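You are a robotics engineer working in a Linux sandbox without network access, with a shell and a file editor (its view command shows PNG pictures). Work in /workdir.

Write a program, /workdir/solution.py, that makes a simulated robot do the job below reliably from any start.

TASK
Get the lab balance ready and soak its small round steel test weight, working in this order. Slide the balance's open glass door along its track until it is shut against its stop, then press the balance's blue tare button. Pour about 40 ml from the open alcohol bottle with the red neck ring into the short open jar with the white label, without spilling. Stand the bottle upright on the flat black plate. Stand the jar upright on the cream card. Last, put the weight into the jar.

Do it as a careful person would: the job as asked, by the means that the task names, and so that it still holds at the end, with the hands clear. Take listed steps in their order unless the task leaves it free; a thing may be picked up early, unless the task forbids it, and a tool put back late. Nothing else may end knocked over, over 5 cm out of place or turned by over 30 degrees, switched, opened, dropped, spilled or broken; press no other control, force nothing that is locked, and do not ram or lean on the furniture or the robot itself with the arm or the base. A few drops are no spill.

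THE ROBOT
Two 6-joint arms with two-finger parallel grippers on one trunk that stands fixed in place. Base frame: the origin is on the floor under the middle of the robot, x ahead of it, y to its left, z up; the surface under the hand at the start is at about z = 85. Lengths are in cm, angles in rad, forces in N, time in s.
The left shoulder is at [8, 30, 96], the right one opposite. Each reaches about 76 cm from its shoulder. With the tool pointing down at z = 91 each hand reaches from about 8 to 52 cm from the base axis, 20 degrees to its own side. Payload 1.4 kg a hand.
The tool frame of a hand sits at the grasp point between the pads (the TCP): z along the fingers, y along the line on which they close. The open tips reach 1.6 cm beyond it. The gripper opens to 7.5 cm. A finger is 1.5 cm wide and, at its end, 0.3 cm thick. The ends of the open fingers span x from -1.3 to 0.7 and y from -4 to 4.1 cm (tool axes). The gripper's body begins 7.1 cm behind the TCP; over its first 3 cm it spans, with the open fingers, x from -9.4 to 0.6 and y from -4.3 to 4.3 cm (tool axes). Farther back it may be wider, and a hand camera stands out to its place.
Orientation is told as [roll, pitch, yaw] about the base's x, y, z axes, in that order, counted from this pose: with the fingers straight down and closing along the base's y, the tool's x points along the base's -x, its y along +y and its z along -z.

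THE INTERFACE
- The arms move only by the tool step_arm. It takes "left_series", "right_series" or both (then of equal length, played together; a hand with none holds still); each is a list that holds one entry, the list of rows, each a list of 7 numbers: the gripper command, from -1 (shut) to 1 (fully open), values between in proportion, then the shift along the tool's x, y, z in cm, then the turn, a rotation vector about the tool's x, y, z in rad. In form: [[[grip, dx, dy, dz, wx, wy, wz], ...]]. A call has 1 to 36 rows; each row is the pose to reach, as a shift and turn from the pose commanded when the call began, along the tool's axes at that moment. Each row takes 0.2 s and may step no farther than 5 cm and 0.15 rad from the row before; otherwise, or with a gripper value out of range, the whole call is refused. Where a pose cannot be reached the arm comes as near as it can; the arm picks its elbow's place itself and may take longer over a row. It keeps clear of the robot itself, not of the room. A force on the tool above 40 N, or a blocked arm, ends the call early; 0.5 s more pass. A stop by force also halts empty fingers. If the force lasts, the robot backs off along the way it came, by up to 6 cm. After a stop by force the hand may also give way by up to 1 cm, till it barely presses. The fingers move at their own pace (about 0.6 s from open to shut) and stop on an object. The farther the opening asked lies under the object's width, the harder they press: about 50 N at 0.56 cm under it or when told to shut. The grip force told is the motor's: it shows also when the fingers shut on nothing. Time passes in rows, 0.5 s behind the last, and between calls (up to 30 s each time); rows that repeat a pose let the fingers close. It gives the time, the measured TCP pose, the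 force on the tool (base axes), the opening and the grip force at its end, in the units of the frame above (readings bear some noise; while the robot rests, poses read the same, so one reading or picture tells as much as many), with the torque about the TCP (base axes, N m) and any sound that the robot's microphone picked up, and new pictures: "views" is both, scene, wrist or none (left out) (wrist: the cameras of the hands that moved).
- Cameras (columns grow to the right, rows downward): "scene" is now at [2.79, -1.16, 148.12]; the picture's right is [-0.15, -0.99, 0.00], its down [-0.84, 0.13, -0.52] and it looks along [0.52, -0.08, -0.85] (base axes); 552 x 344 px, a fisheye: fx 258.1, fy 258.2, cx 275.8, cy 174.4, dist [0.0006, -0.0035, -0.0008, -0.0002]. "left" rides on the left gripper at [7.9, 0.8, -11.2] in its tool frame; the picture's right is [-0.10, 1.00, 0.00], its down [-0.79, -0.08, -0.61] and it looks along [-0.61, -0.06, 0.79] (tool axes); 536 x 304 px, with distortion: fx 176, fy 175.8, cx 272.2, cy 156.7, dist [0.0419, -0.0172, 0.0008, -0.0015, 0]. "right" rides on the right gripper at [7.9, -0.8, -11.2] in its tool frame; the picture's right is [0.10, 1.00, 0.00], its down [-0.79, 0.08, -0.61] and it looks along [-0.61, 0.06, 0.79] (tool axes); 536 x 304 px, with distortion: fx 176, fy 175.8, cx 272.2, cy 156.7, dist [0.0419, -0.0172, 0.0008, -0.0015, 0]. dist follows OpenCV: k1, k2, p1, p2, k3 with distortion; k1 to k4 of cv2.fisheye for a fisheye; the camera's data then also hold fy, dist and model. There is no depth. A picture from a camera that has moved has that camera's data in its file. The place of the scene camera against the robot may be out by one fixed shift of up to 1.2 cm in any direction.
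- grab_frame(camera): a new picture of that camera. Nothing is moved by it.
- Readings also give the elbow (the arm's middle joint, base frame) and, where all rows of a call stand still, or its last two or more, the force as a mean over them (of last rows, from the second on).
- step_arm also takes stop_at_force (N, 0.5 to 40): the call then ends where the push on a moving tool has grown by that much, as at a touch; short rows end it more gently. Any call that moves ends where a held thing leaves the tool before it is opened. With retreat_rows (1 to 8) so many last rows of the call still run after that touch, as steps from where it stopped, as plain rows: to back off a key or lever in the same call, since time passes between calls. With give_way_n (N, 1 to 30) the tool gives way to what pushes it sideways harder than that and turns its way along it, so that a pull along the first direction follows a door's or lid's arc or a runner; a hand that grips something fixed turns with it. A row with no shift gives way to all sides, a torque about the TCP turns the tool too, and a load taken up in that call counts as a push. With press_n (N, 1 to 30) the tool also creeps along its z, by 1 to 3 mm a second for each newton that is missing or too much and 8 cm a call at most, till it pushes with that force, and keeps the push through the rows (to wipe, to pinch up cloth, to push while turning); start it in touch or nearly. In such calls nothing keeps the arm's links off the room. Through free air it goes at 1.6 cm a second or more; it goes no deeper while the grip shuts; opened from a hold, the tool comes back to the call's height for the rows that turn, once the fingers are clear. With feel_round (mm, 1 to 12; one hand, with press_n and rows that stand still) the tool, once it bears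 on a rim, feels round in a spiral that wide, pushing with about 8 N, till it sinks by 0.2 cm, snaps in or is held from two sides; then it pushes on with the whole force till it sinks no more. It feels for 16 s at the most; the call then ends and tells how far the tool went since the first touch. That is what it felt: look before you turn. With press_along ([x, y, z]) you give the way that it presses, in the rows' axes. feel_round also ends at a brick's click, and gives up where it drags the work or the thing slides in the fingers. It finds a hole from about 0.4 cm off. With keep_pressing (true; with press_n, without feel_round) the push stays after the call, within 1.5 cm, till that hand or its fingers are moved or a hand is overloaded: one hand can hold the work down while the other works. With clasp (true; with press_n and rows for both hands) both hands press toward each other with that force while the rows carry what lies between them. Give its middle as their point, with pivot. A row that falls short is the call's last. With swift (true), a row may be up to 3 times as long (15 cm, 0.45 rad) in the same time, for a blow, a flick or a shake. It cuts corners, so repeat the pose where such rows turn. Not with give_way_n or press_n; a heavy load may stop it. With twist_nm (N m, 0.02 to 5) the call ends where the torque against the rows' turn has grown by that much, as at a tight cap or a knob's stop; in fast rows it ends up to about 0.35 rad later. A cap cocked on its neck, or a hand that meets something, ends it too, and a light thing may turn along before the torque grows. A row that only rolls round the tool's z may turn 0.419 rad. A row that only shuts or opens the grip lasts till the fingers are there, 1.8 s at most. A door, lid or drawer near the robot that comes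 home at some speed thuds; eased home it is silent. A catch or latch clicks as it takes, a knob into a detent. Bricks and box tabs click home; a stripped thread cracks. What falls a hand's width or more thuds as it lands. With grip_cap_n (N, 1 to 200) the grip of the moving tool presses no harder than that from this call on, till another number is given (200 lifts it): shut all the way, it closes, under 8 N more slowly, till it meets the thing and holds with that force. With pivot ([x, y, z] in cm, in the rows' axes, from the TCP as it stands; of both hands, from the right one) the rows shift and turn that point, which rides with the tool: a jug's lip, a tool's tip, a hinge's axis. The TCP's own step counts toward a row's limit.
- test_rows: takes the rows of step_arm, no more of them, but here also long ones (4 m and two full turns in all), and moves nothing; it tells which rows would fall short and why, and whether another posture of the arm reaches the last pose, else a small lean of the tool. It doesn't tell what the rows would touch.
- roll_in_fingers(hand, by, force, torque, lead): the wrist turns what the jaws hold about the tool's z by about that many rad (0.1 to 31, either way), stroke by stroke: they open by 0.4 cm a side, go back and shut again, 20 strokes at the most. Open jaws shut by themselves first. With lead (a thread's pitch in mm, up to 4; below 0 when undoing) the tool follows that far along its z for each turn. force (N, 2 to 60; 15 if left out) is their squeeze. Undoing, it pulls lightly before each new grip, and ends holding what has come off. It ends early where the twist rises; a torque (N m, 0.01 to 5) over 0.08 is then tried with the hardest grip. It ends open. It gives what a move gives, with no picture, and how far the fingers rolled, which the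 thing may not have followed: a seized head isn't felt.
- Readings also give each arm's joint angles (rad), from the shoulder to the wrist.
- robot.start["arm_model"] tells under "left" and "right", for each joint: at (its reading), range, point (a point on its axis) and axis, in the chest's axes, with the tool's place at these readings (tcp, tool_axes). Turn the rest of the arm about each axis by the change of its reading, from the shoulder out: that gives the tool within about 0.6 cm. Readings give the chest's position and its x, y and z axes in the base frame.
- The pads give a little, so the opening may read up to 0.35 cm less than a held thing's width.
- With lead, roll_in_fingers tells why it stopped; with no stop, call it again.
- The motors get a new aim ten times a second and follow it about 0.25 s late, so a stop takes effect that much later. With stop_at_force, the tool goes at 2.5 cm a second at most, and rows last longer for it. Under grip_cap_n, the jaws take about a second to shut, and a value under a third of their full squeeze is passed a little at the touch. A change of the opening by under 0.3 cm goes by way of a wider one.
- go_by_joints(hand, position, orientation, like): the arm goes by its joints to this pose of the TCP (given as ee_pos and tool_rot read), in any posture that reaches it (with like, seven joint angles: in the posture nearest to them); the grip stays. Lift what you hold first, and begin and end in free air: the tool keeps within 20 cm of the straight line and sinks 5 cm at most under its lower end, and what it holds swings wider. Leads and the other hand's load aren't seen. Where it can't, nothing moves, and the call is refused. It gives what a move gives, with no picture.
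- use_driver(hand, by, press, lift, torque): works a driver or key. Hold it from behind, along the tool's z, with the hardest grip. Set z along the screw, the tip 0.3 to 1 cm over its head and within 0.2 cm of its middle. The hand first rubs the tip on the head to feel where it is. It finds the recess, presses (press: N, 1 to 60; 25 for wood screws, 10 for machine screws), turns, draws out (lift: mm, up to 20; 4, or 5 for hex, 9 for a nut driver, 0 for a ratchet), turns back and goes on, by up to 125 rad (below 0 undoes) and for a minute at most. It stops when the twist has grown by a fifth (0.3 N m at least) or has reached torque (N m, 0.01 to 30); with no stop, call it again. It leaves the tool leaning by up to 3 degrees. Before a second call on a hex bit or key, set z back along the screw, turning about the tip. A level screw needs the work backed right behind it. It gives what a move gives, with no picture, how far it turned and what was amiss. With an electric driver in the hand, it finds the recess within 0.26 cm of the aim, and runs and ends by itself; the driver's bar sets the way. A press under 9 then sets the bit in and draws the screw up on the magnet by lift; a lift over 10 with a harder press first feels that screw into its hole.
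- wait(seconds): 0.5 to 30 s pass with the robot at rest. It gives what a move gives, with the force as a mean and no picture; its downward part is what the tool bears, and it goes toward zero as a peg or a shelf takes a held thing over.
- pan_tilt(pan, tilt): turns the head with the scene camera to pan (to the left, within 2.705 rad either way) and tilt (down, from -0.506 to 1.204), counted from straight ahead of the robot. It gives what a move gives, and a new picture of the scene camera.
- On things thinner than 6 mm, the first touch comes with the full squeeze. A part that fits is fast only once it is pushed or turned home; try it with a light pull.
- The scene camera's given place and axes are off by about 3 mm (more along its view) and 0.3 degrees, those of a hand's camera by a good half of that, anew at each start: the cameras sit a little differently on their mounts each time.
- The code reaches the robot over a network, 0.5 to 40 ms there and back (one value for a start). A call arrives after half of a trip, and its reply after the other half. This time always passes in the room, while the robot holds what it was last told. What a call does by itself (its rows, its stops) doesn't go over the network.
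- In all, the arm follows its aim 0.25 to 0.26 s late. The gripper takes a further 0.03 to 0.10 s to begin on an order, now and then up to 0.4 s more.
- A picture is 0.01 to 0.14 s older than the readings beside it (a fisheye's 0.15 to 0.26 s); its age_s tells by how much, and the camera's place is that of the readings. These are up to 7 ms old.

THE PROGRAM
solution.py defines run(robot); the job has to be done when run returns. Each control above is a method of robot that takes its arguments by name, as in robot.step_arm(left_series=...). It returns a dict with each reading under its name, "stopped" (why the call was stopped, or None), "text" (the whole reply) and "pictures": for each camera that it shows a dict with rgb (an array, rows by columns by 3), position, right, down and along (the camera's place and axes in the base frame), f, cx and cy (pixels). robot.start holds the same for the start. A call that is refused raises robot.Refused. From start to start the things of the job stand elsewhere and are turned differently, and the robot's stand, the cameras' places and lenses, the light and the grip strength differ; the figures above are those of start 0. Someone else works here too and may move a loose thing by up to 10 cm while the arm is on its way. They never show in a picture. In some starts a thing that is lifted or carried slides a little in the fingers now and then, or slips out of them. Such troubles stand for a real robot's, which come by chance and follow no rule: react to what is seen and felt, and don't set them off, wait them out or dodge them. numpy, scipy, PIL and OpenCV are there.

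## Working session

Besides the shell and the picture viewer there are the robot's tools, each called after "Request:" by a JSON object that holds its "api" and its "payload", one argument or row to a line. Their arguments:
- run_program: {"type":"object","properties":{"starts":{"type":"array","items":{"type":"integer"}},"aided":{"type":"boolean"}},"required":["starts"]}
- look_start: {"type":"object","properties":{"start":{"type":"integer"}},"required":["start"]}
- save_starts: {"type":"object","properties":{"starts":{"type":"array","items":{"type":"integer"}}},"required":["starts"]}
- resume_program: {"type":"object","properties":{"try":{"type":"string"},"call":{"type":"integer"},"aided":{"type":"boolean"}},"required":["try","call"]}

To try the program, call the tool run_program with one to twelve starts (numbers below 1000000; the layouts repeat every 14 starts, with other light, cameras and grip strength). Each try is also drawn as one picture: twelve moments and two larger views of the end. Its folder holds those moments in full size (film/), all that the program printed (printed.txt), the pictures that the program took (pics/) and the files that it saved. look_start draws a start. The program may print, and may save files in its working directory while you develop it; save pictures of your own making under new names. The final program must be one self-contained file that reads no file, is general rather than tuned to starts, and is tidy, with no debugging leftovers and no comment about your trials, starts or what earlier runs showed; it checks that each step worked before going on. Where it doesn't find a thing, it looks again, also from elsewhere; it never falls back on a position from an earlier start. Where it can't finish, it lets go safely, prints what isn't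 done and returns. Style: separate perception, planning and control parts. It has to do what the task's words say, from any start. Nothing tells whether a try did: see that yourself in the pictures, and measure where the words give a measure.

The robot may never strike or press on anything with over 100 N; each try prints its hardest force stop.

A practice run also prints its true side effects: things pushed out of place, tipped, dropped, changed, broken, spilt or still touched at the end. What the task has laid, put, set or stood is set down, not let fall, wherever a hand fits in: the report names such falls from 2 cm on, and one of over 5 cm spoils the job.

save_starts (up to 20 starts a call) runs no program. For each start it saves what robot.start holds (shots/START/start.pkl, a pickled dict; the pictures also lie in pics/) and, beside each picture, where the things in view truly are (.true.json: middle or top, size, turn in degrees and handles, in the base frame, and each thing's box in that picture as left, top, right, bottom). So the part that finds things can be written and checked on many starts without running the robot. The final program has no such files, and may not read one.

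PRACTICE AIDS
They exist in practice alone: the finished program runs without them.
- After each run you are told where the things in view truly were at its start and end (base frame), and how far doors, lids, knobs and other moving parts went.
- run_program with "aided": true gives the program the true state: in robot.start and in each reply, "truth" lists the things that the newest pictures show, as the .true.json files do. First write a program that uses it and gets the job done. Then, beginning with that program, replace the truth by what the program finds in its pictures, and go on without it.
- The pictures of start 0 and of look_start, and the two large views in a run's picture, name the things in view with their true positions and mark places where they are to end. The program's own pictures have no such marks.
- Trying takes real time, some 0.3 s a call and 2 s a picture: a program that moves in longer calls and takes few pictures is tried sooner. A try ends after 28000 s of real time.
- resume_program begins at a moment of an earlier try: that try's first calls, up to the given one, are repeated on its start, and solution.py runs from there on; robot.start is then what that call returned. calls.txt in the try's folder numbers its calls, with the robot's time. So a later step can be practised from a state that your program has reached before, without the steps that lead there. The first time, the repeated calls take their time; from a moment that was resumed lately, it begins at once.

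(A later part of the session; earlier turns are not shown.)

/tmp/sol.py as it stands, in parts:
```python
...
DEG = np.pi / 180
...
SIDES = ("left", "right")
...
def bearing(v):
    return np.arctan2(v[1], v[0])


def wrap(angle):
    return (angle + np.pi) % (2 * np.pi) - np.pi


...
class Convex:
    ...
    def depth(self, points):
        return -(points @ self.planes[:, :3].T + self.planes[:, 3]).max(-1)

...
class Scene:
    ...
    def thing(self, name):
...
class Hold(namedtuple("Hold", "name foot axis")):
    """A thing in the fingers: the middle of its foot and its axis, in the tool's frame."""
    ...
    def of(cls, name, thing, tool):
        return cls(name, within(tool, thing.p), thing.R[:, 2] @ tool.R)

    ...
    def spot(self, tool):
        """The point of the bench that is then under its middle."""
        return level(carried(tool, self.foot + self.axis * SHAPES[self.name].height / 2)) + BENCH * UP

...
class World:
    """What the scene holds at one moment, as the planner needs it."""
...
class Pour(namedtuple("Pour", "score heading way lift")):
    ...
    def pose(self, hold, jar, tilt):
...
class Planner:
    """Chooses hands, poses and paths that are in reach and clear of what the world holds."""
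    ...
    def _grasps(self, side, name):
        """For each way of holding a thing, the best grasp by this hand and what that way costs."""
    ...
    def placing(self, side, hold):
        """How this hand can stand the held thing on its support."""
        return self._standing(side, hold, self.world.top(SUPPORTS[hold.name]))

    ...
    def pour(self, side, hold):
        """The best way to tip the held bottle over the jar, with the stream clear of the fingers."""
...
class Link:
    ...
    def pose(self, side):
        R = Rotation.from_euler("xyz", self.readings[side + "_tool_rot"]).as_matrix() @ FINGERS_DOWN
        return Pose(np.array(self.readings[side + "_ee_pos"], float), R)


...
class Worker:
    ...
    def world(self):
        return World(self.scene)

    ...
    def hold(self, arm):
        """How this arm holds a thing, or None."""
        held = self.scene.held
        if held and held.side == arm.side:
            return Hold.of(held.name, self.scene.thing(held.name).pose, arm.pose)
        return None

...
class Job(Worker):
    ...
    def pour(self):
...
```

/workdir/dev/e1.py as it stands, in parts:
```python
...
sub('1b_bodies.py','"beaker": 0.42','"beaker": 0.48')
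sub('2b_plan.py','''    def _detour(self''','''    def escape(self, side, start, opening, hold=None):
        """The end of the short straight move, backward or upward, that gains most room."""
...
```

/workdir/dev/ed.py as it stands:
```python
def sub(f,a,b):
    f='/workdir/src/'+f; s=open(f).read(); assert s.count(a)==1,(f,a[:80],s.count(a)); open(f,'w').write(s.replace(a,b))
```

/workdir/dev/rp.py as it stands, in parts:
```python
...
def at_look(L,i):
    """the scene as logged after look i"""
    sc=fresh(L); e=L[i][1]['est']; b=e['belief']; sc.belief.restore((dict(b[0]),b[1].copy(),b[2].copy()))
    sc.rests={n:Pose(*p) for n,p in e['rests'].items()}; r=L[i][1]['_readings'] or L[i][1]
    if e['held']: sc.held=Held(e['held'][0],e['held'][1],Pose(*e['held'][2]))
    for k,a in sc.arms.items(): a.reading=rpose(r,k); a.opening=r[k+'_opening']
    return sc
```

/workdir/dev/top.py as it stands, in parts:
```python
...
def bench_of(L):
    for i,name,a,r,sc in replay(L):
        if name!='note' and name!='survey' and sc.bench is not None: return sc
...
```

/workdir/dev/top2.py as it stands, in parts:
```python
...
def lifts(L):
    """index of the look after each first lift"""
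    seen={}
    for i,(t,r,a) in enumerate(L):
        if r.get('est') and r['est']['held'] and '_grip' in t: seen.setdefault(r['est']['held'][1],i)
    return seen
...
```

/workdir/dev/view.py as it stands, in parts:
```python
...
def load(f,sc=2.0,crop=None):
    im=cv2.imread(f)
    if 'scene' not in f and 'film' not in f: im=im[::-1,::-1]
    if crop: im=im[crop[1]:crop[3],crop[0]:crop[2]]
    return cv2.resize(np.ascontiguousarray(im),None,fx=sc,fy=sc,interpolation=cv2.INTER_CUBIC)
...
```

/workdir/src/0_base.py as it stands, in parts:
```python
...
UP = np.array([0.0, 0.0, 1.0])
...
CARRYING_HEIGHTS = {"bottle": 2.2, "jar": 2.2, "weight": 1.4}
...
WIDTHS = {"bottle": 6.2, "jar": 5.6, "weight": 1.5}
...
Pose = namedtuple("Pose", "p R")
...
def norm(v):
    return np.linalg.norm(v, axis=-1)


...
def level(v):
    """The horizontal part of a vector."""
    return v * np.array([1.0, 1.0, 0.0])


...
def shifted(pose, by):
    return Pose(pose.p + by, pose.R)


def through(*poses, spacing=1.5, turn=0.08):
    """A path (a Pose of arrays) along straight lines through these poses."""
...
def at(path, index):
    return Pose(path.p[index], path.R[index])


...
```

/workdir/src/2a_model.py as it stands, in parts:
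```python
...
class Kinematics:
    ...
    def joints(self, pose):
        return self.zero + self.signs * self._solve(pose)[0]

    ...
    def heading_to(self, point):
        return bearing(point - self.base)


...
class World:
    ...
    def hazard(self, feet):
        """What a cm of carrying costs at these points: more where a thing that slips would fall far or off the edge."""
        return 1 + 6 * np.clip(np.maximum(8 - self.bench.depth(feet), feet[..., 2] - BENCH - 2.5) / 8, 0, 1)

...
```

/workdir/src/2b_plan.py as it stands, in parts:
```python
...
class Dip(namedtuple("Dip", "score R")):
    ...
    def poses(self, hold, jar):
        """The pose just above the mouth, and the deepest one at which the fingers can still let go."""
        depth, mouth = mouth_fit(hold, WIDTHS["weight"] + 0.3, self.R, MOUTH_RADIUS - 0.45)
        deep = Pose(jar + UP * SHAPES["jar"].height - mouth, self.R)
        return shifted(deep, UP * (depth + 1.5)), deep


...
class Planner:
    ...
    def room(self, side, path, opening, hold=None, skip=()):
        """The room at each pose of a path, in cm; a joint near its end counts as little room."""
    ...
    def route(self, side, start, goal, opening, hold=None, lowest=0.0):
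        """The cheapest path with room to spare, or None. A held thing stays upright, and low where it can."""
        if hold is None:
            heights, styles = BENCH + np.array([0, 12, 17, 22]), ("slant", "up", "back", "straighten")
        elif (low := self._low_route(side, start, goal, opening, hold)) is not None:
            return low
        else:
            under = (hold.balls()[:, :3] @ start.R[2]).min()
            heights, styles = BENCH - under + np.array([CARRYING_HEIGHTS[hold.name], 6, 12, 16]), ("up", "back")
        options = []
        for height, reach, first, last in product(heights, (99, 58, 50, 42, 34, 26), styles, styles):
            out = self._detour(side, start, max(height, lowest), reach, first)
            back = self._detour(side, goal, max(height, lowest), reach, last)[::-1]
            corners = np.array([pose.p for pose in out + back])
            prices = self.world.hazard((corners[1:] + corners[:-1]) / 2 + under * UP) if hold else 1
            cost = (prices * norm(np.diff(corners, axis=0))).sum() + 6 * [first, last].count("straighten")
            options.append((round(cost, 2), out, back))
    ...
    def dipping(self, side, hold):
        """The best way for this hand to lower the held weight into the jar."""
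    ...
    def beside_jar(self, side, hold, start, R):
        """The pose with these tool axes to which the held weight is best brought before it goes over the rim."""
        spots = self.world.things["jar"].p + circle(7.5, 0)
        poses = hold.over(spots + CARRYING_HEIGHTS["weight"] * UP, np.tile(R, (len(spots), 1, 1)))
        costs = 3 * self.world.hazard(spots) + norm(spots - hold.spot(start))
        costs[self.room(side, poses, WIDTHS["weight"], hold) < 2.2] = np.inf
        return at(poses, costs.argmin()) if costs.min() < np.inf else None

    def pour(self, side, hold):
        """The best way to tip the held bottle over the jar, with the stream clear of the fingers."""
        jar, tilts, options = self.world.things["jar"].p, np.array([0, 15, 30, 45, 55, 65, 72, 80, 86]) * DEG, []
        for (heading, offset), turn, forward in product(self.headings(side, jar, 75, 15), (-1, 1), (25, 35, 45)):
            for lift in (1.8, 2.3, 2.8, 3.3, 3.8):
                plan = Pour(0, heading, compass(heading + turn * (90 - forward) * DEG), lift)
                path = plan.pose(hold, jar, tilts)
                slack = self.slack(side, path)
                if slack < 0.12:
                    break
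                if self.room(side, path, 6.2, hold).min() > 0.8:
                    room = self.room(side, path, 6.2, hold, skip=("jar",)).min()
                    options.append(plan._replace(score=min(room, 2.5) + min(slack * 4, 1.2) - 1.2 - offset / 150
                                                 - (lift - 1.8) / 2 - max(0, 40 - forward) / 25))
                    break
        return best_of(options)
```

View /tmp/v.png

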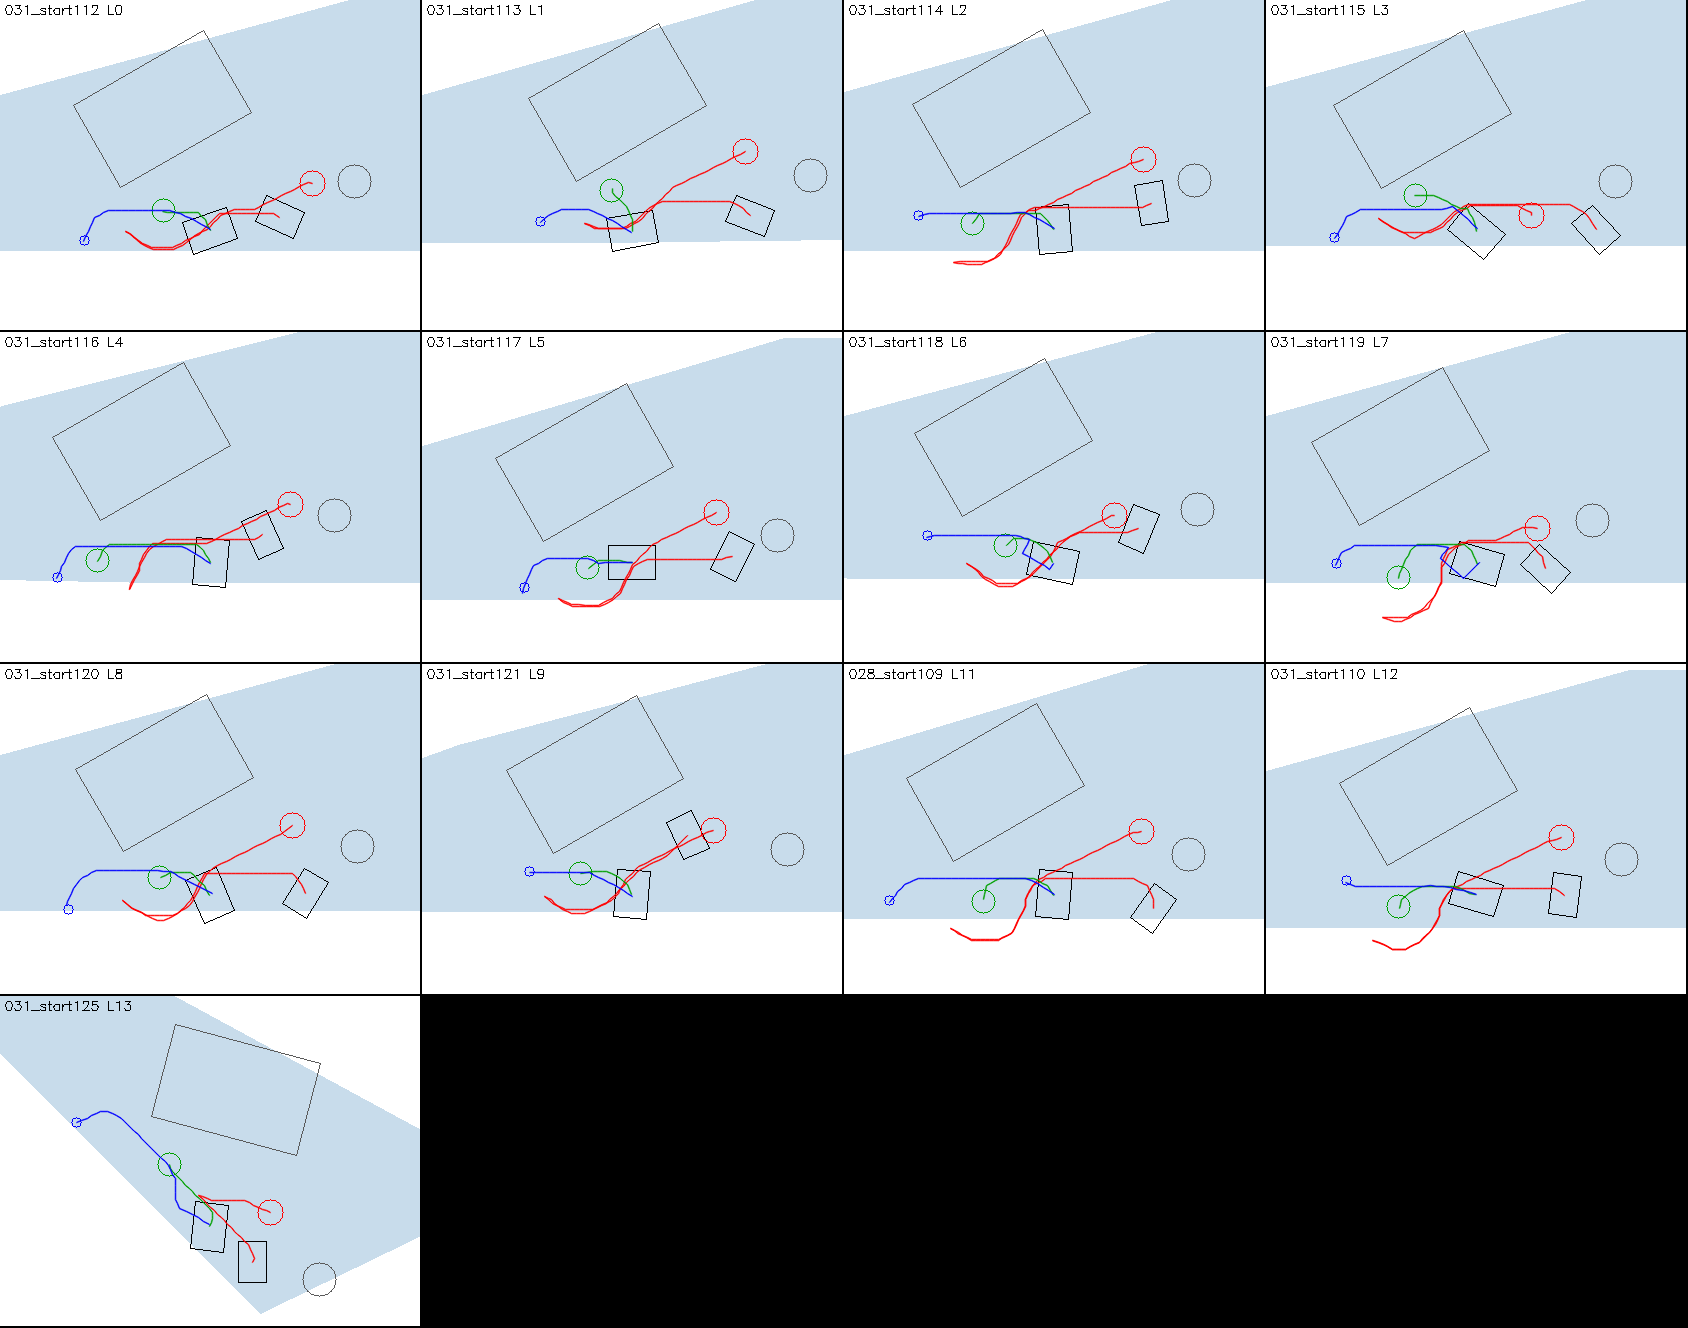

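```bash
cd /workdir/dev && cat > pp.py <<'EOF'
from top2 import *
import sol
for run in sys.argv[1:]:
    L=load(run); s0=bench_of(L); i=lifts(L)['bottle']
    while not (L[i][1].get('est') and not L[i][1]['est']['held']): i-=1
    sc=at_look(L,i); sc.bench,sc.clutter=s0.bench,s0.clutter; w=World(sc); P=Planner(w); jar=w.things['jar'].p
    print('==',run,'L%d'%(int(run.split('start')[1])%14),'jar depth %.1f'%w.bench.depth(jar))
    for side in SIDES:
        gs=[(g.score-2*c,g) for g,c in P._grasps(side,'bottle') if g]
        if not gs: continue
        gsc,g=max(gs,key=lambda x:x[0]); hold=Hold.of('bottle',w.things['bottle'],g.pose); pl=P.placing(side,hold)
        got=[]; old=sol.best_of; sol.best_of=lambda o:(got.extend(o),old(o))[1]; P.pour(side,hold); sol.best_of=old
        s=' %s grasp %.1f place %s:'%(side[0],gsc,'%.1f'%pl.score if pl else None)
        for turn in (-1,1):
            for o in sorted([o for o in got if np.sign(wrap(bearing(o.way)-o.heading))==turn],key=lambda o:-o.score)[:3]:
                s+='  [%.1f h%.0f w%.0f l%.1f d%.0f]'%(o.score,o.heading/DEG,bearing(o.way)/DEG,o.lift,w.bench.depth(hold.spot(o.pose(hold,jar,0.))))
            s+=' ||'
        print(s)
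EOF
export MALLOC_TRIM_THRESHOLD_=1000000000 MALLOC_MMAP_THRESHOLD_=1000000000; python3 pp.py 031_start112 031_start113 031_start114 031_start115 031_start116 031_start117 031_start118 031_start119 031_start120 031_start121 028_start109 031_start110 031_start125
```

```text
== 031_start112 L0 jar depth 8.8
 l grasp 2.2 place 2.5:  [2.2 h-16 w-61 l2.3 d4]  [2.1 h-31 w-76 l2.3 d7]  [1.8 h-16 w-71 l2.8 d6] ||  [2.2 h-16 w29 l2.3 d1]  [2.1 h-1 w44 l2.3 d2]  [2.0 h14 w59 l2.3 d4] ||
 r grasp 1.0 place 2.5:  [1.6 h17 w-38 l2.8 d1]  [1.1 h47 w-18 l3.3 d-0]  [1.0 h32 w-33 l3.3 d1] ||  [1.6 h77 w132 l2.8 d15]  [1.1 h47 w112 l3.3 d12]  [1.0 h62 w127 l3.3 d15] ||
== 031_start113 L1 jar depth 11.7
 r grasp 2.5 place 2.5:  [1.0 h25 w-40 l3.3 d4] ||  [0.7 h55 w120 l3.3 d16] ||
== 031_start114 L2 jar depth 5.9
 r grasp 2.2 place 2.5:  [1.6 h29 w-26 l2.8 d-3]  [1.6 h14 w-41 l2.8 d-1]  [1.1 h44 w-21 l3.3 d-3] ||  [1.7 h59 w114 l2.8 d10]  [1.6 h74 w129 l2.8 d12]  [1.1 h44 w109 l3.3 d9] ||
== 031_start115 L3 jar depth 11.1
 l grasp 2.5 place 2.5:  [2.2 h-13 w-58 l2.3 d6]  [1.8 h-13 w-68 l2.8 d8]  [1.7 h2 w-53 l2.8 d5] ||  [2.2 h-13 w32 l2.3 d3]  [2.1 h2 w47 l2.3 d5]  [2.0 h17 w62 l2.3 d7] ||
 r grasp 2.5 place 2.5:  [0.9 h31 w-34 l3.3 d3] || ||
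== 031_start116 L4 jar depth 4.6
 l grasp 1.7 place 2.5:  [1.0 h-56 w-111 l2.8 d8]  [0.9 h-56 w-101 l2.3 d6]  [0.8 h-41 w-106 l3.3 d7] ||  [2.2 h4 w49 l2.3 d-2]  [2.1 h19 w64 l2.3 d0]  [2.0 h34 w79 l2.3 d3] ||
 r grasp 1.0 place 2.5: || ||
== 031_start117 L5 jar depth 7.1
 r grasp 2.4 place 2.5:  [1.6 h11 w-44 l2.8 d0]  [1.5 h26 w-29 l2.8 d-1]  [1.1 h41 w-24 l3.3 d-2] ||  [1.6 h71 w126 l2.8 d13]  [1.5 h56 w111 l2.8 d10]  [1.1 h41 w106 l3.3 d10] ||
== 031_start118 L6 jar depth 7.3
 l grasp 2.5 place 2.5:  [2.2 h-21 w-66 l2.3 d3]  [2.1 h-36 w-81 l2.3 d6]  [2.0 h-51 w-96 l2.3 d8] ||  [2.2 h-21 w24 l2.3 d-1]  [2.1 h-6 w39 l2.3 d-0]  [2.0 h9 w54 l2.3 d2] ||
 r grasp 2.5 place 2.5:  [1.7 h27 w-28 l2.8 d-1]  [1.6 h12 w-43 l2.8 d0]  [1.1 h42 w-23 l3.3 d-1] ||  [1.7 h57 w112 l2.8 d11]  [1.6 h72 w127 l2.8 d13]  [1.1 h42 w107 l3.3 d10] ||
== 031_start119 L7 jar depth 1.2
 r grasp 2.5 place 2.5:  [2.1 h23 w-22 l2.3 d-8]  [2.0 h8 w-37 l2.3 d-6]  [2.0 h-7 w-52 l2.3 d-5] ||  [2.1 h53 w98 l2.3 d3]  [2.0 h68 w113 l2.3 d5]  [2.0 h83 w128 l2.3 d7] ||
== 031_start120 L8 jar depth 7.3
 l grasp 1.5 place 2.5:  [2.0 h-13 w-58 l2.8 d2]  [1.9 h-28 w-73 l2.8 d5]  [1.6 h-13 w-68 l3.3 d4] ||  [2.0 h-13 w32 l2.8 d-1]  [1.9 h2 w47 l2.8 d1]  [1.8 h17 w62 l2.8 d3] ||
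 r grasp 2.4 place 2.5:  [0.7 h30 w-35 l3.3 d-0] ||  [0.7 h60 w125 l3.3 d13] ||
== 031_start121 L9 jar depth 8.6
 l grasp 2.5 place 2.5:  [2.2 h-12 w-57 l2.3 d3]  [1.7 h3 w-52 l2.8 d3]  [0.6 h18 w-47 l3.3 d2] ||  [2.2 h-12 w33 l2.3 d1]  [2.1 h3 w48 l2.3 d2]  [2.0 h18 w63 l2.3 d4] ||
 r grasp 2.5 place 2.5:  [1.0 h34 w-31 l3.3 d0] ||  [0.3 h64 w129 l3.3 d15] ||
== 028_start109 L11 jar depth 3.9
 l grasp 1.5 place 2.5:  [2.0 h-6 w-51 l2.8 d-2]  [1.9 h-21 w-66 l2.8 d0]  [1.8 h-36 w-81 l2.8 d2] ||  [2.0 h-6 w39 l2.8 d-4]  [1.9 h9 w54 l2.8 d-2]  [1.8 h24 w69 l2.8 d0] ||
 r grasp 1.8 place 2.5: || ||
== 031_start110 L12 jar depth 4.6
 r grasp 2.5 place 2.5:  [1.0 h27 w-38 l3.3 d-3] ||  [1.0 h57 w122 l3.3 d10] ||
== 031_start125 L13 jar depth 9.1
 r grasp 2.5 place 2.2:  [2.1 h-16 w-61 l2.3 d-0]  [2.0 h-31 w-76 l2.3 d1]  [2.0 h-46 w-91 l2.3 d2] ||  [2.2 h-1 w44 l2.3 d9]  [2.1 h14 w59 l2.3 d11]  [2.0 h29 w74 l2.3 d14] ||
```

```bash
cd /workdir/dev && cat > /tmp/e.py <<'EOF'
import sys; sys.path.insert(0,'/workdir/dev')
from ed import sub
sub('2b_plan.py','''                    options.append(plan._replace(score=min(room, 2.5) + min(slack * 4, 1.2) - 1.2 - offset / 150
                                                 - (lift - 1.8) / 2 - max(0, 40 - forward) / 25))
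''','''                    spot = hold.spot(at(path, 0))
                    carrying = self.world.hazard(spot) / 12 + (norm(spot - bottle) - norm(jar - bottle)) / 40
                    options.append(plan._replace(score=min(room, 2.5) + min(slack * 4, 1.2) - 1.1 - offset / 150
                                                 - (lift - 1.8) / 2 - max(0, 40 - forward) / 25 - carrying))
''')
sub('2b_plan.py','''        jar, tilts, options = self.world.things["jar"].p, np.array([0, 15, 30, 45, 55, 65, 72, 80, 86]) * DEG, []
''','''        jar, bottle = self.world.things["jar"].p, self.world.things["bottle"].p
        tilts, options = np.array([0, 15, 30, 45, 55, 65, 72, 80, 86]) * DEG, []
''')
sub('2b_plan.py','''        costs[self.room(side, poses, WIDTHS["weight"], hold) < 2.2] = np.inf
''','''        for rise in (0, 5, 10):
            costs[self.room(side, shifted(poses, rise * UP), WIDTHS["weight"], hold) < 2.25] = np.inf
''')
EOF
python3 /tmp/e.py
export MALLOC_TRIM_THRESHOLD_=1000000000 MALLOC_MMAP_THRESHOLD_=1000000000; python3 top2.py 031_start112 031_start113 031_start114 031_start115 031_start116 031_start117 031_start118 031_start119 031_start120 031_start121 028_start109 031_start110 031_start125
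```

```text
112 L0  l h44 w89 s2.1 bot L0.2s L0.1s len 43 <0:0 <3:0 z2 room 2.8 | jar L0.1s len 13 <0:0 <3:0 z2 room 3.1 | wei L0.2s r0.2s len 46 <0:0 <3:1 z12 room 1.5 |
113 L1  r h55 w120 s0.9 bot L0.1s L0.2s len 50 <0:0 <3:0 z3 room 2.5 | jar L0.1s len 11 <0:0 <3:1 z2 room 2.8 | wei L0.1s r0.1s len 35 <0:0 <3:4 z12 room 1.5 |
114 L2  r h59 w114 s1.9 bot L0.3s L0.3s len 64 <0:0 <3:0 z2 room 2.8 | jar L0.2s len 21 <0:0 <3:0 z2 room 3.1 | wei L0.3s r0.2s len 44 <0:0 <3:0 z12 room 1.5 |
115 L3  l h32 w77 s2.2 bot L0.1s L0.2s len 52 <0:0 <3:0 z2 room 2.5 | jar L0.1s len 18 <0:0 <3:0 z2 room 2.8 | wei L0.2s r0.1s len 50 <0:0 <3:2 z12 room 1.5 |
116 L4  l h64 w109 s2.1 bot L0.3s L0.2s len 66 <0:0 <3:0 z2 room 2.3 | jar L0.2s len 30 <0:0 <3:0 z2 room 3.0 | wei L0.2s r0.1s len 52 <0:0 <3:3 z12 room 1.5 |
117 L5  r h71 w126 s1.8 bot L0.1s L0.1s len 48 <0:0 <3:0 z2 room 2.6 | jar L0.1s len 11 <0:0 <3:0 z2 room 3.1 | wei L0.1s r0.2s len 42 <0:0 <3:2 z12 room 1.5 |
118 L6  l h39 w84 s2.0 bot L0.1s L0.2s len 40 <0:0 <3:0 z2 room 2.5 | jar L0.1s len 14 <0:0 <3:0 z2 room 3.0 | wei L0.2s r0.2s len 42 <0:0 <3:0 z12 room 1.5 |
119 L7  r h83 w128 s2.1 bot L0.1s L0.1s len 54 <0:0 <3:0 z2 room 2.5 | jar L0.1s len 25 <0:0 <3:1 z2 room 3.2 | wei L0.2s r1.3s len 55 <0:0 <3:7 z12 room 1.2 |
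120 L8  l h32 w77 s1.7 bot L0.2s L0.2s len 53 <0:0 <3:0 z2 room 2.8 | jar L0.1s len 14 <0:0 <3:0 z2 room 3.0 | wei L0.2s r0.1s len 51 <0:0 <3:2 z12 room 1.5 |
121 L9  l h48 w93 s2.1 bot L0.1s L0.1s len 39 <0:0 <3:0 z2 room 2.3 | jar L0.1s len 14 <0:0 <3:0 z2 room 3.0 | wei L0.1s r0.2s len 37 <0:0 <3:0 z12 room 1.5 |
109 L11  l h39 w84 s1.6 bot L0.2s L0.2s len 69 <0:0 <3:3 z2 room 2.9 | jar L0.1s len 20 <0:0 <3:0 z2 room 2.9 | wei L0.3s r0.2s len 52 <0:0 <3:0 z12 room 1.5 |
110 L12  r h57 w122 s1.3 bot L0.2s L0.2s len 61 <0:0 <3:0 z2 room 2.3 | jar L0.2s len 20 <0:0 <3:0 z2 room 2.9 | wei L0.2s r0.2s len 42 <0:0 <3:0 z12 room 1.5 |
125 L13  r h-1 w44 s2.5 bot L0.1s L0.1s len 38 <0:0 <3:0 z2 room 2.5 | jar L0.1s len 18 <0:0 <3:0 z2 room 3.1 | wei L0.2s r0.2s len 57 <0:0 <3:3 z12 room 1.5 |
```

```bash
cd /workdir/dev && cat > t11.py <<'EOF'
from top2 import *
for run in sys.argv[1:]:
    L=load(run); s0=bench_of(L); out=run+' '
    for name,i in lifts(L).items():
        sc=at_look(L,i); sc.bench,sc.clutter=s0.bench,s0.clutter; w=World(sc); P=Planner(w); side=sc.held.side
        tool=sc.arms[side].tool().pose; hold=Hold.of(name,sc.thing(name).pose,tool); op=sc.arms[side].opening; jar=w.things['jar'].p; K=w.kinematics[side]
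        if name=='bottle':
            g=P.pour(side,hold); q=K.joints(g.pose(hold,jar,np.array([0,35,55,82])*DEG)); print(run,side,'off %.0f'%(wrap(g.heading-K.heading_to(jar))/DEG),'j4',q[:,3],'j5',q[:,4],'j6',q[:,5])
        if name=='weight' and '119' in run:
            d=P.dipping(side,hold); b=P.beside_jar(side,hold,tool,d.R); a=d.poses(hold,jar)[0]; print(b.p,a.p,jar,w.things['bottle'].p)
            top=a.p[2]+1.7; path=through(b,Pose(level(b.p)+UP*top,b.R),Pose(level(a.p)+UP*top,a.R),a); print(P.room(side,path,op,hold),P.room(side,path,op,hold,skip=('jar',)),P.room(side,path,op,hold,skip=('jar','bottle')))
            print(P.route(side,b,a,op,hold).p)
print(K.limits)
EOF
export MALLOC_TRIM_THRESHOLD_=1000000000 MALLOC_MMAP_THRESHOLD_=1000000000; python3 t11.py 031_start112 031_start113 031_start114 031_start115 031_start116 031_start117 031_start118 031_start119 031_start120 031_start121 028_start109 031_start110 031_start125
```

```text
031_start112 left off 60 j4 [1.09 0.73 0.5  0.18] j5 [2.75 2.24 1.91 1.46] j6 [1.43 1.44 1.5  1.66]
031_start113 right off 15 j4 [0.05 0.41 0.45 0.31] j5 [1.11 1.54 1.81 2.13] j6 [-0.2  -0.68 -0.92 -1.29]
031_start114 right off 15 j4 [-0.15  0.38  0.54  0.66] j5 [1.09 1.55 1.85 2.22] j6 [-0.21 -0.65 -0.84 -1.1 ]
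031_start115 left off 45 j4 [0.33 0.5  0.43 0.27] j5 [2.64 2.07 1.7  1.23] j6 [0.84 1.13 1.23 1.41]
031_start116 left off 60 j4 [1.09 0.72 0.49 0.18] j5 [2.76 2.26 1.92 1.47] j6 [1.44 1.45 1.5  1.65]
031_start117 right off 30 j4 [0.14 0.51 0.51 0.38] j5 [0.82 1.3  1.61 2.  ] j6 [-0.39 -0.86 -1.05 -1.34]
031_start118 left off 60 j4 [1.16 0.8  0.56 0.23] j5 [2.74 2.23 1.9  1.46] j6 [1.31 1.4  1.47 1.65]
031_start119 right off 45 j4 [0.35 0.57 0.51 0.36] j5 [0.53 1.09 1.44 1.9 ] j6 [-0.76 -1.1  -1.22 -1.42]
[54.25 -7.36 90.69] [ 50.84 -14.21  99.59] [ 51.09 -14.46  85.03] [ 50.26 -29.63  85.3 ]
[2.43 3.55 3.55 3.55 3.61 4.   4.03 4.41 5.12 4.2  3.51 3.2  3.2  3.2  1.04 2.35 1.5 ] [2.43 3.76 5.08 6.41 7.73 8.33 8.65 9.13 9.2  8.48 7.6  6.52 5.19 3.47 1.04 3.8  5.8 ] [2.43 3.76 5.08 6.41 7.73 8.33 8.65 9.13 9.2  8.48 7.6  6.52 5.19 3.47 1.04 3.8  5.8 ]
[[ 54.25  -7.36  90.69]
 [ 53.45  -6.75  90.69]
 [ 52.66  -6.13  90.69]
 [ 51.87  -5.52  90.69]
 [ 51.87  -5.52  92.01]
 [ 51.87  -5.52  93.33]
 [ 51.87  -5.52  94.65]
 [ 51.87  -5.52  95.97]
 [ 51.87  -5.52  97.3 ]
 [ 51.87  -5.52  98.62]
 [ 51.87  -5.52  99.94]
 [ 51.87  -5.52 101.26]
 [ 51.87  -5.52 101.26]
 [ 51.01  -6.6  101.26]
 [ 50.12  -7.67 101.26]
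 [ 49.21  -8.71 101.26]
 [ 48.27  -9.73 101.26]
 [ 47.31 -10.73 101.26]
 [ 47.31 -10.73 101.26]
 [ 48.2  -11.6  101.26]
 [ 49.08 -12.47 101.26]
 [ 49.96 -13.34 101.26]
 [ 50.84 -14.21 101.26]
 [ 50.84 -14.21 100.42]
 [ 50.84 -14.21  99.59]]
031_start120 left off 45 j4 [0.12 0.47 0.43 0.31] j5 [2.72 2.18 1.82 1.35] j6 [0.69 1.11 1.23 1.42]
031_start121 left off 60 j4 [1.08 0.72 0.49 0.17] j5 [2.75 2.25 1.91 1.46] j6 [1.42 1.44 1.49 1.65]
028_start109 left off 45 j4 [0.19 0.46 0.4  0.27] j5 [2.76 2.2  1.82 1.33] j6 [0.79 1.14 1.24 1.41]
031_start110 right off 15 j4 [0.   0.35 0.38 0.24] j5 [1.11 1.54 1.81 2.14] j6 [-0.21 -0.68 -0.92 -1.29]
031_start125 right off 0 j4 [-0.47  0.29  0.6   1.05] j5 [1.35 1.79 2.05 2.34] j6 [-0.09 -0.37 -0.43 -0.45]
[[-2.58  3.02]
 [-1.54  2.06]
 [ 0.03  3.05]
 [-1.54  1.54]
 [ 0.03  3.11]
 [-2.06  2.06]]
```

```bash
cd /workdir/dev && cat > /tmp/e.py <<'EOF'
import sys; sys.path.insert(0,'/workdir/dev')
from ed import sub
sub('2b_plan.py','min(slack * 4, 1.2) - 1.1 - offset / 150','min(slack * 4, 1.2) - 1.1 - (offset / 75) ** 2')
sub('2b_plan.py','[CARRYING_HEIGHTS[hold.name], 6, 12, 16]','[CARRYING_HEIGHTS[hold.name], 6, 11.2, 16]')
EOF
python3 /tmp/e.py
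export MALLOC_TRIM_THRESHOLD_=1000000000 MALLOC_MMAP_THRESHOLD_=1000000000; python3 top2.py 031_start112 031_start113 031_start114 031_start115 031_start116 031_start117 031_start118 031_start119 031_start120 031_start121 028_start109 031_start110 031_start125; cd ..; ./build.sh dev
```

```text
112 L0  l h14 w59 s2.0 bot L0.2s L0.2s len 51 <0:0 <3:0 z2 room 2.8 | jar L0.1s len 13 <0:0 <3:0 z2 room 3.1 | wei L0.2s r0.3s len 44 <0:0 <3:1 z11 room 1.5 |
113 L1  r h55 w120 s1.0 bot L0.2s L0.3s len 50 <0:0 <3:0 z3 room 2.5 | jar L0.1s len 11 <0:0 <3:1 z2 room 2.8 | wei L0.2s r0.2s len 34 <0:0 <3:3 z11 room 1.5 |
114 L2  r h59 w114 s1.9 bot L0.2s L0.2s len 64 <0:0 <3:0 z2 room 2.8 | jar L0.2s len 21 <0:0 <3:0 z2 room 3.1 | wei L0.2s r0.2s len 42 <0:0 <3:0 z11 room 1.5 |
115 L3  l h17 w62 s2.2 bot L0.2s L0.3s len 55 <0:0 <3:0 z2 room 2.5 | jar L0.2s len 18 <0:0 <3:0 z2 room 2.8 | wei L0.3s r0.1s len 48 <0:0 <3:2 z11 room 1.5 |
116 L4  l h34 w79 s2.0 bot L0.4s L0.3s len 72 <0:0 <3:1 z2 room 2.3 | jar L0.3s len 30 <0:0 <3:0 z2 room 3.0 | wei L0.3s r0.2s len 51 <0:0 <3:3 z11 room 1.5 |
117 L5  r h71 w126 s1.9 bot L0.2s L0.3s len 48 <0:0 <3:0 z2 room 2.6 | jar L0.1s len 11 <0:0 <3:0 z2 room 3.1 | wei L0.2s r0.2s len 41 <0:0 <3:2 z11 room 1.5 |
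118 L6  l h-51 w-96 s1.9 bot L0.4s L0.4s len 96 <0:19 <3:40 z2 room 2.3 | jar L0.1s len 14 <0:0 <3:0 z2 room 3.0 | wei L0.2s r0.3s len 41 <0:0 <3:0 z11 room 1.5 |
119 L7  r h68 w113 s2.2 bot L0.2s L0.2s len 55 <0:0 <3:0 z2 room 2.5 | jar L0.2s len 25 <0:0 <3:1 z2 room 3.2 | wei L0.3s r0.2s len 46 <0:0 <3:0 z11 room 1.5 |
120 L8  l h17 w62 s1.7 bot L0.3s L0.2s len 60 <0:0 <3:1 z2 room 2.8 | jar L0.1s len 14 <0:0 <3:0 z2 room 3.0 | wei L0.3s r0.2s len 49 <0:0 <3:2 z11 room 1.5 |
121 L9  l h18 w63 s2.0 bot L0.3s L0.2s len 48 <0:0 <3:0 z2 room 2.3 | jar L0.1s len 14 <0:0 <3:0 z2 room 3.0 | wei L0.2s r0.3s len 35 <0:0 <3:0 z11 room 1.5 |
109 L11  l h9 w54 s1.6 bot L0.4s L0.3s len 80 <0:4 <3:12 z2 room 2.9 | jar L0.1s len 20 <0:0 <3:0 z2 room 2.9 | wei L0.3s r0.2s len 51 <0:0 <3:0 z11 room 1.5 |
110 L12  r h57 w122 s1.4 bot L0.3s L0.3s len 61 <0:0 <3:0 z2 room 2.3 | jar L0.2s len 20 <0:0 <3:0 z2 room 2.9 | wei L0.3s r0.3s len 40 <0:0 <3:0 z11 room 1.5 |
125 L13  r h-1 w44 s2.5 bot L0.2s L0.2s len 38 <0:0 <3:0 z2 room 2.5 | jar L0.2s len 18 <0:0 <3:0 z2 room 3.1 | wei L0.3s r0.2s len 56 <0:0 <3:3 z11 room 1.5 |
2544 solution.py
```

```bash
cd /workdir/dev && cat > /tmp/e.py <<'EOF'
import sys; sys.path.insert(0,'/workdir/dev')
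from ed import sub
sub('2b_plan.py','min(slack * 4, 1.2) - 1.1 - (offset','min(slack * 4, 1.2) - 1.2 - (offset')
sub('2b_plan.py','norm(jar - bottle)) / 40','norm(jar - bottle)) / 22')
EOF
python3 /tmp/e.py
export MALLOC_TRIM_THRESHOLD_=1000000000 MALLOC_MMAP_THRESHOLD_=1000000000; python3 top2.py 031_start112 031_start113 031_start114 031_start115 031_start116 031_start117 031_start118 031_start119 031_start120 031_start121 028_start109 031_start110 031_start125 | cut -c1-90; cd ..; ./build.sh dev
```

```text
112 L0  l h29 w74 s2.1 bot L0.2s L0.2s len 46 <0:0 <3:0 z2 room 2.8 | jar L0.1s len 13 <0:
113 L1  r h55 w120 s1.1 bot L0.2s L0.2s len 50 <0:0 <3:0 z3 room 2.5 | jar L0.1s len 11 <0
114 L2  r h59 w114 s2.0 bot L0.3s L0.3s len 64 <0:0 <3:0 z2 room 2.8 | jar L0.2s len 21 <0
115 L3  l h17 w62 s2.3 bot L0.2s L0.3s len 55 <0:0 <3:0 z2 room 2.5 | jar L0.2s len 18 <0:
116 L4  l h49 w94 s2.1 bot L0.3s L0.3s len 68 <0:0 <3:0 z2 room 2.3 | jar L0.2s len 30 <0:
117 L5  r h71 w126 s2.0 bot L0.2s L0.3s len 48 <0:0 <3:0 z2 room 2.6 | jar L0.1s len 11 <0
118 L6  l h24 w69 s1.9 bot L0.2s L0.2s len 45 <0:0 <3:0 z2 room 2.5 | jar L0.1s len 14 <0:
119 L7  r h68 w113 s2.2 bot L0.2s L0.3s len 55 <0:0 <3:0 z2 room 2.5 | jar L0.2s len 25 <0
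120 L8  l h32 w77 s1.7 bot L0.2s L0.2s len 53 <0:0 <3:0 z2 room 2.8 | jar L0.1s len 14 <0:
121 L9  l h33 w78 s2.1 bot L0.2s L0.2s len 43 <0:0 <3:0 z2 room 2.3 | jar L0.2s len 14 <0:
109 L11  l h39 w84 s1.6 bot L0.3s L0.3s len 69 <0:0 <3:3 z2 room 2.9 | jar L0.2s len 20 <0
110 L12  r h57 w122 s1.5 bot L0.3s L0.3s len 61 <0:0 <3:0 z2 room 2.3 | jar L0.2s len 20 <
125 L13  r h-1 w44 s2.6 bot L0.2s L0.2s len 38 <0:0 <3:0 z2 room 2.5 | jar L0.2s len 18 <0
2544 solution.py
```

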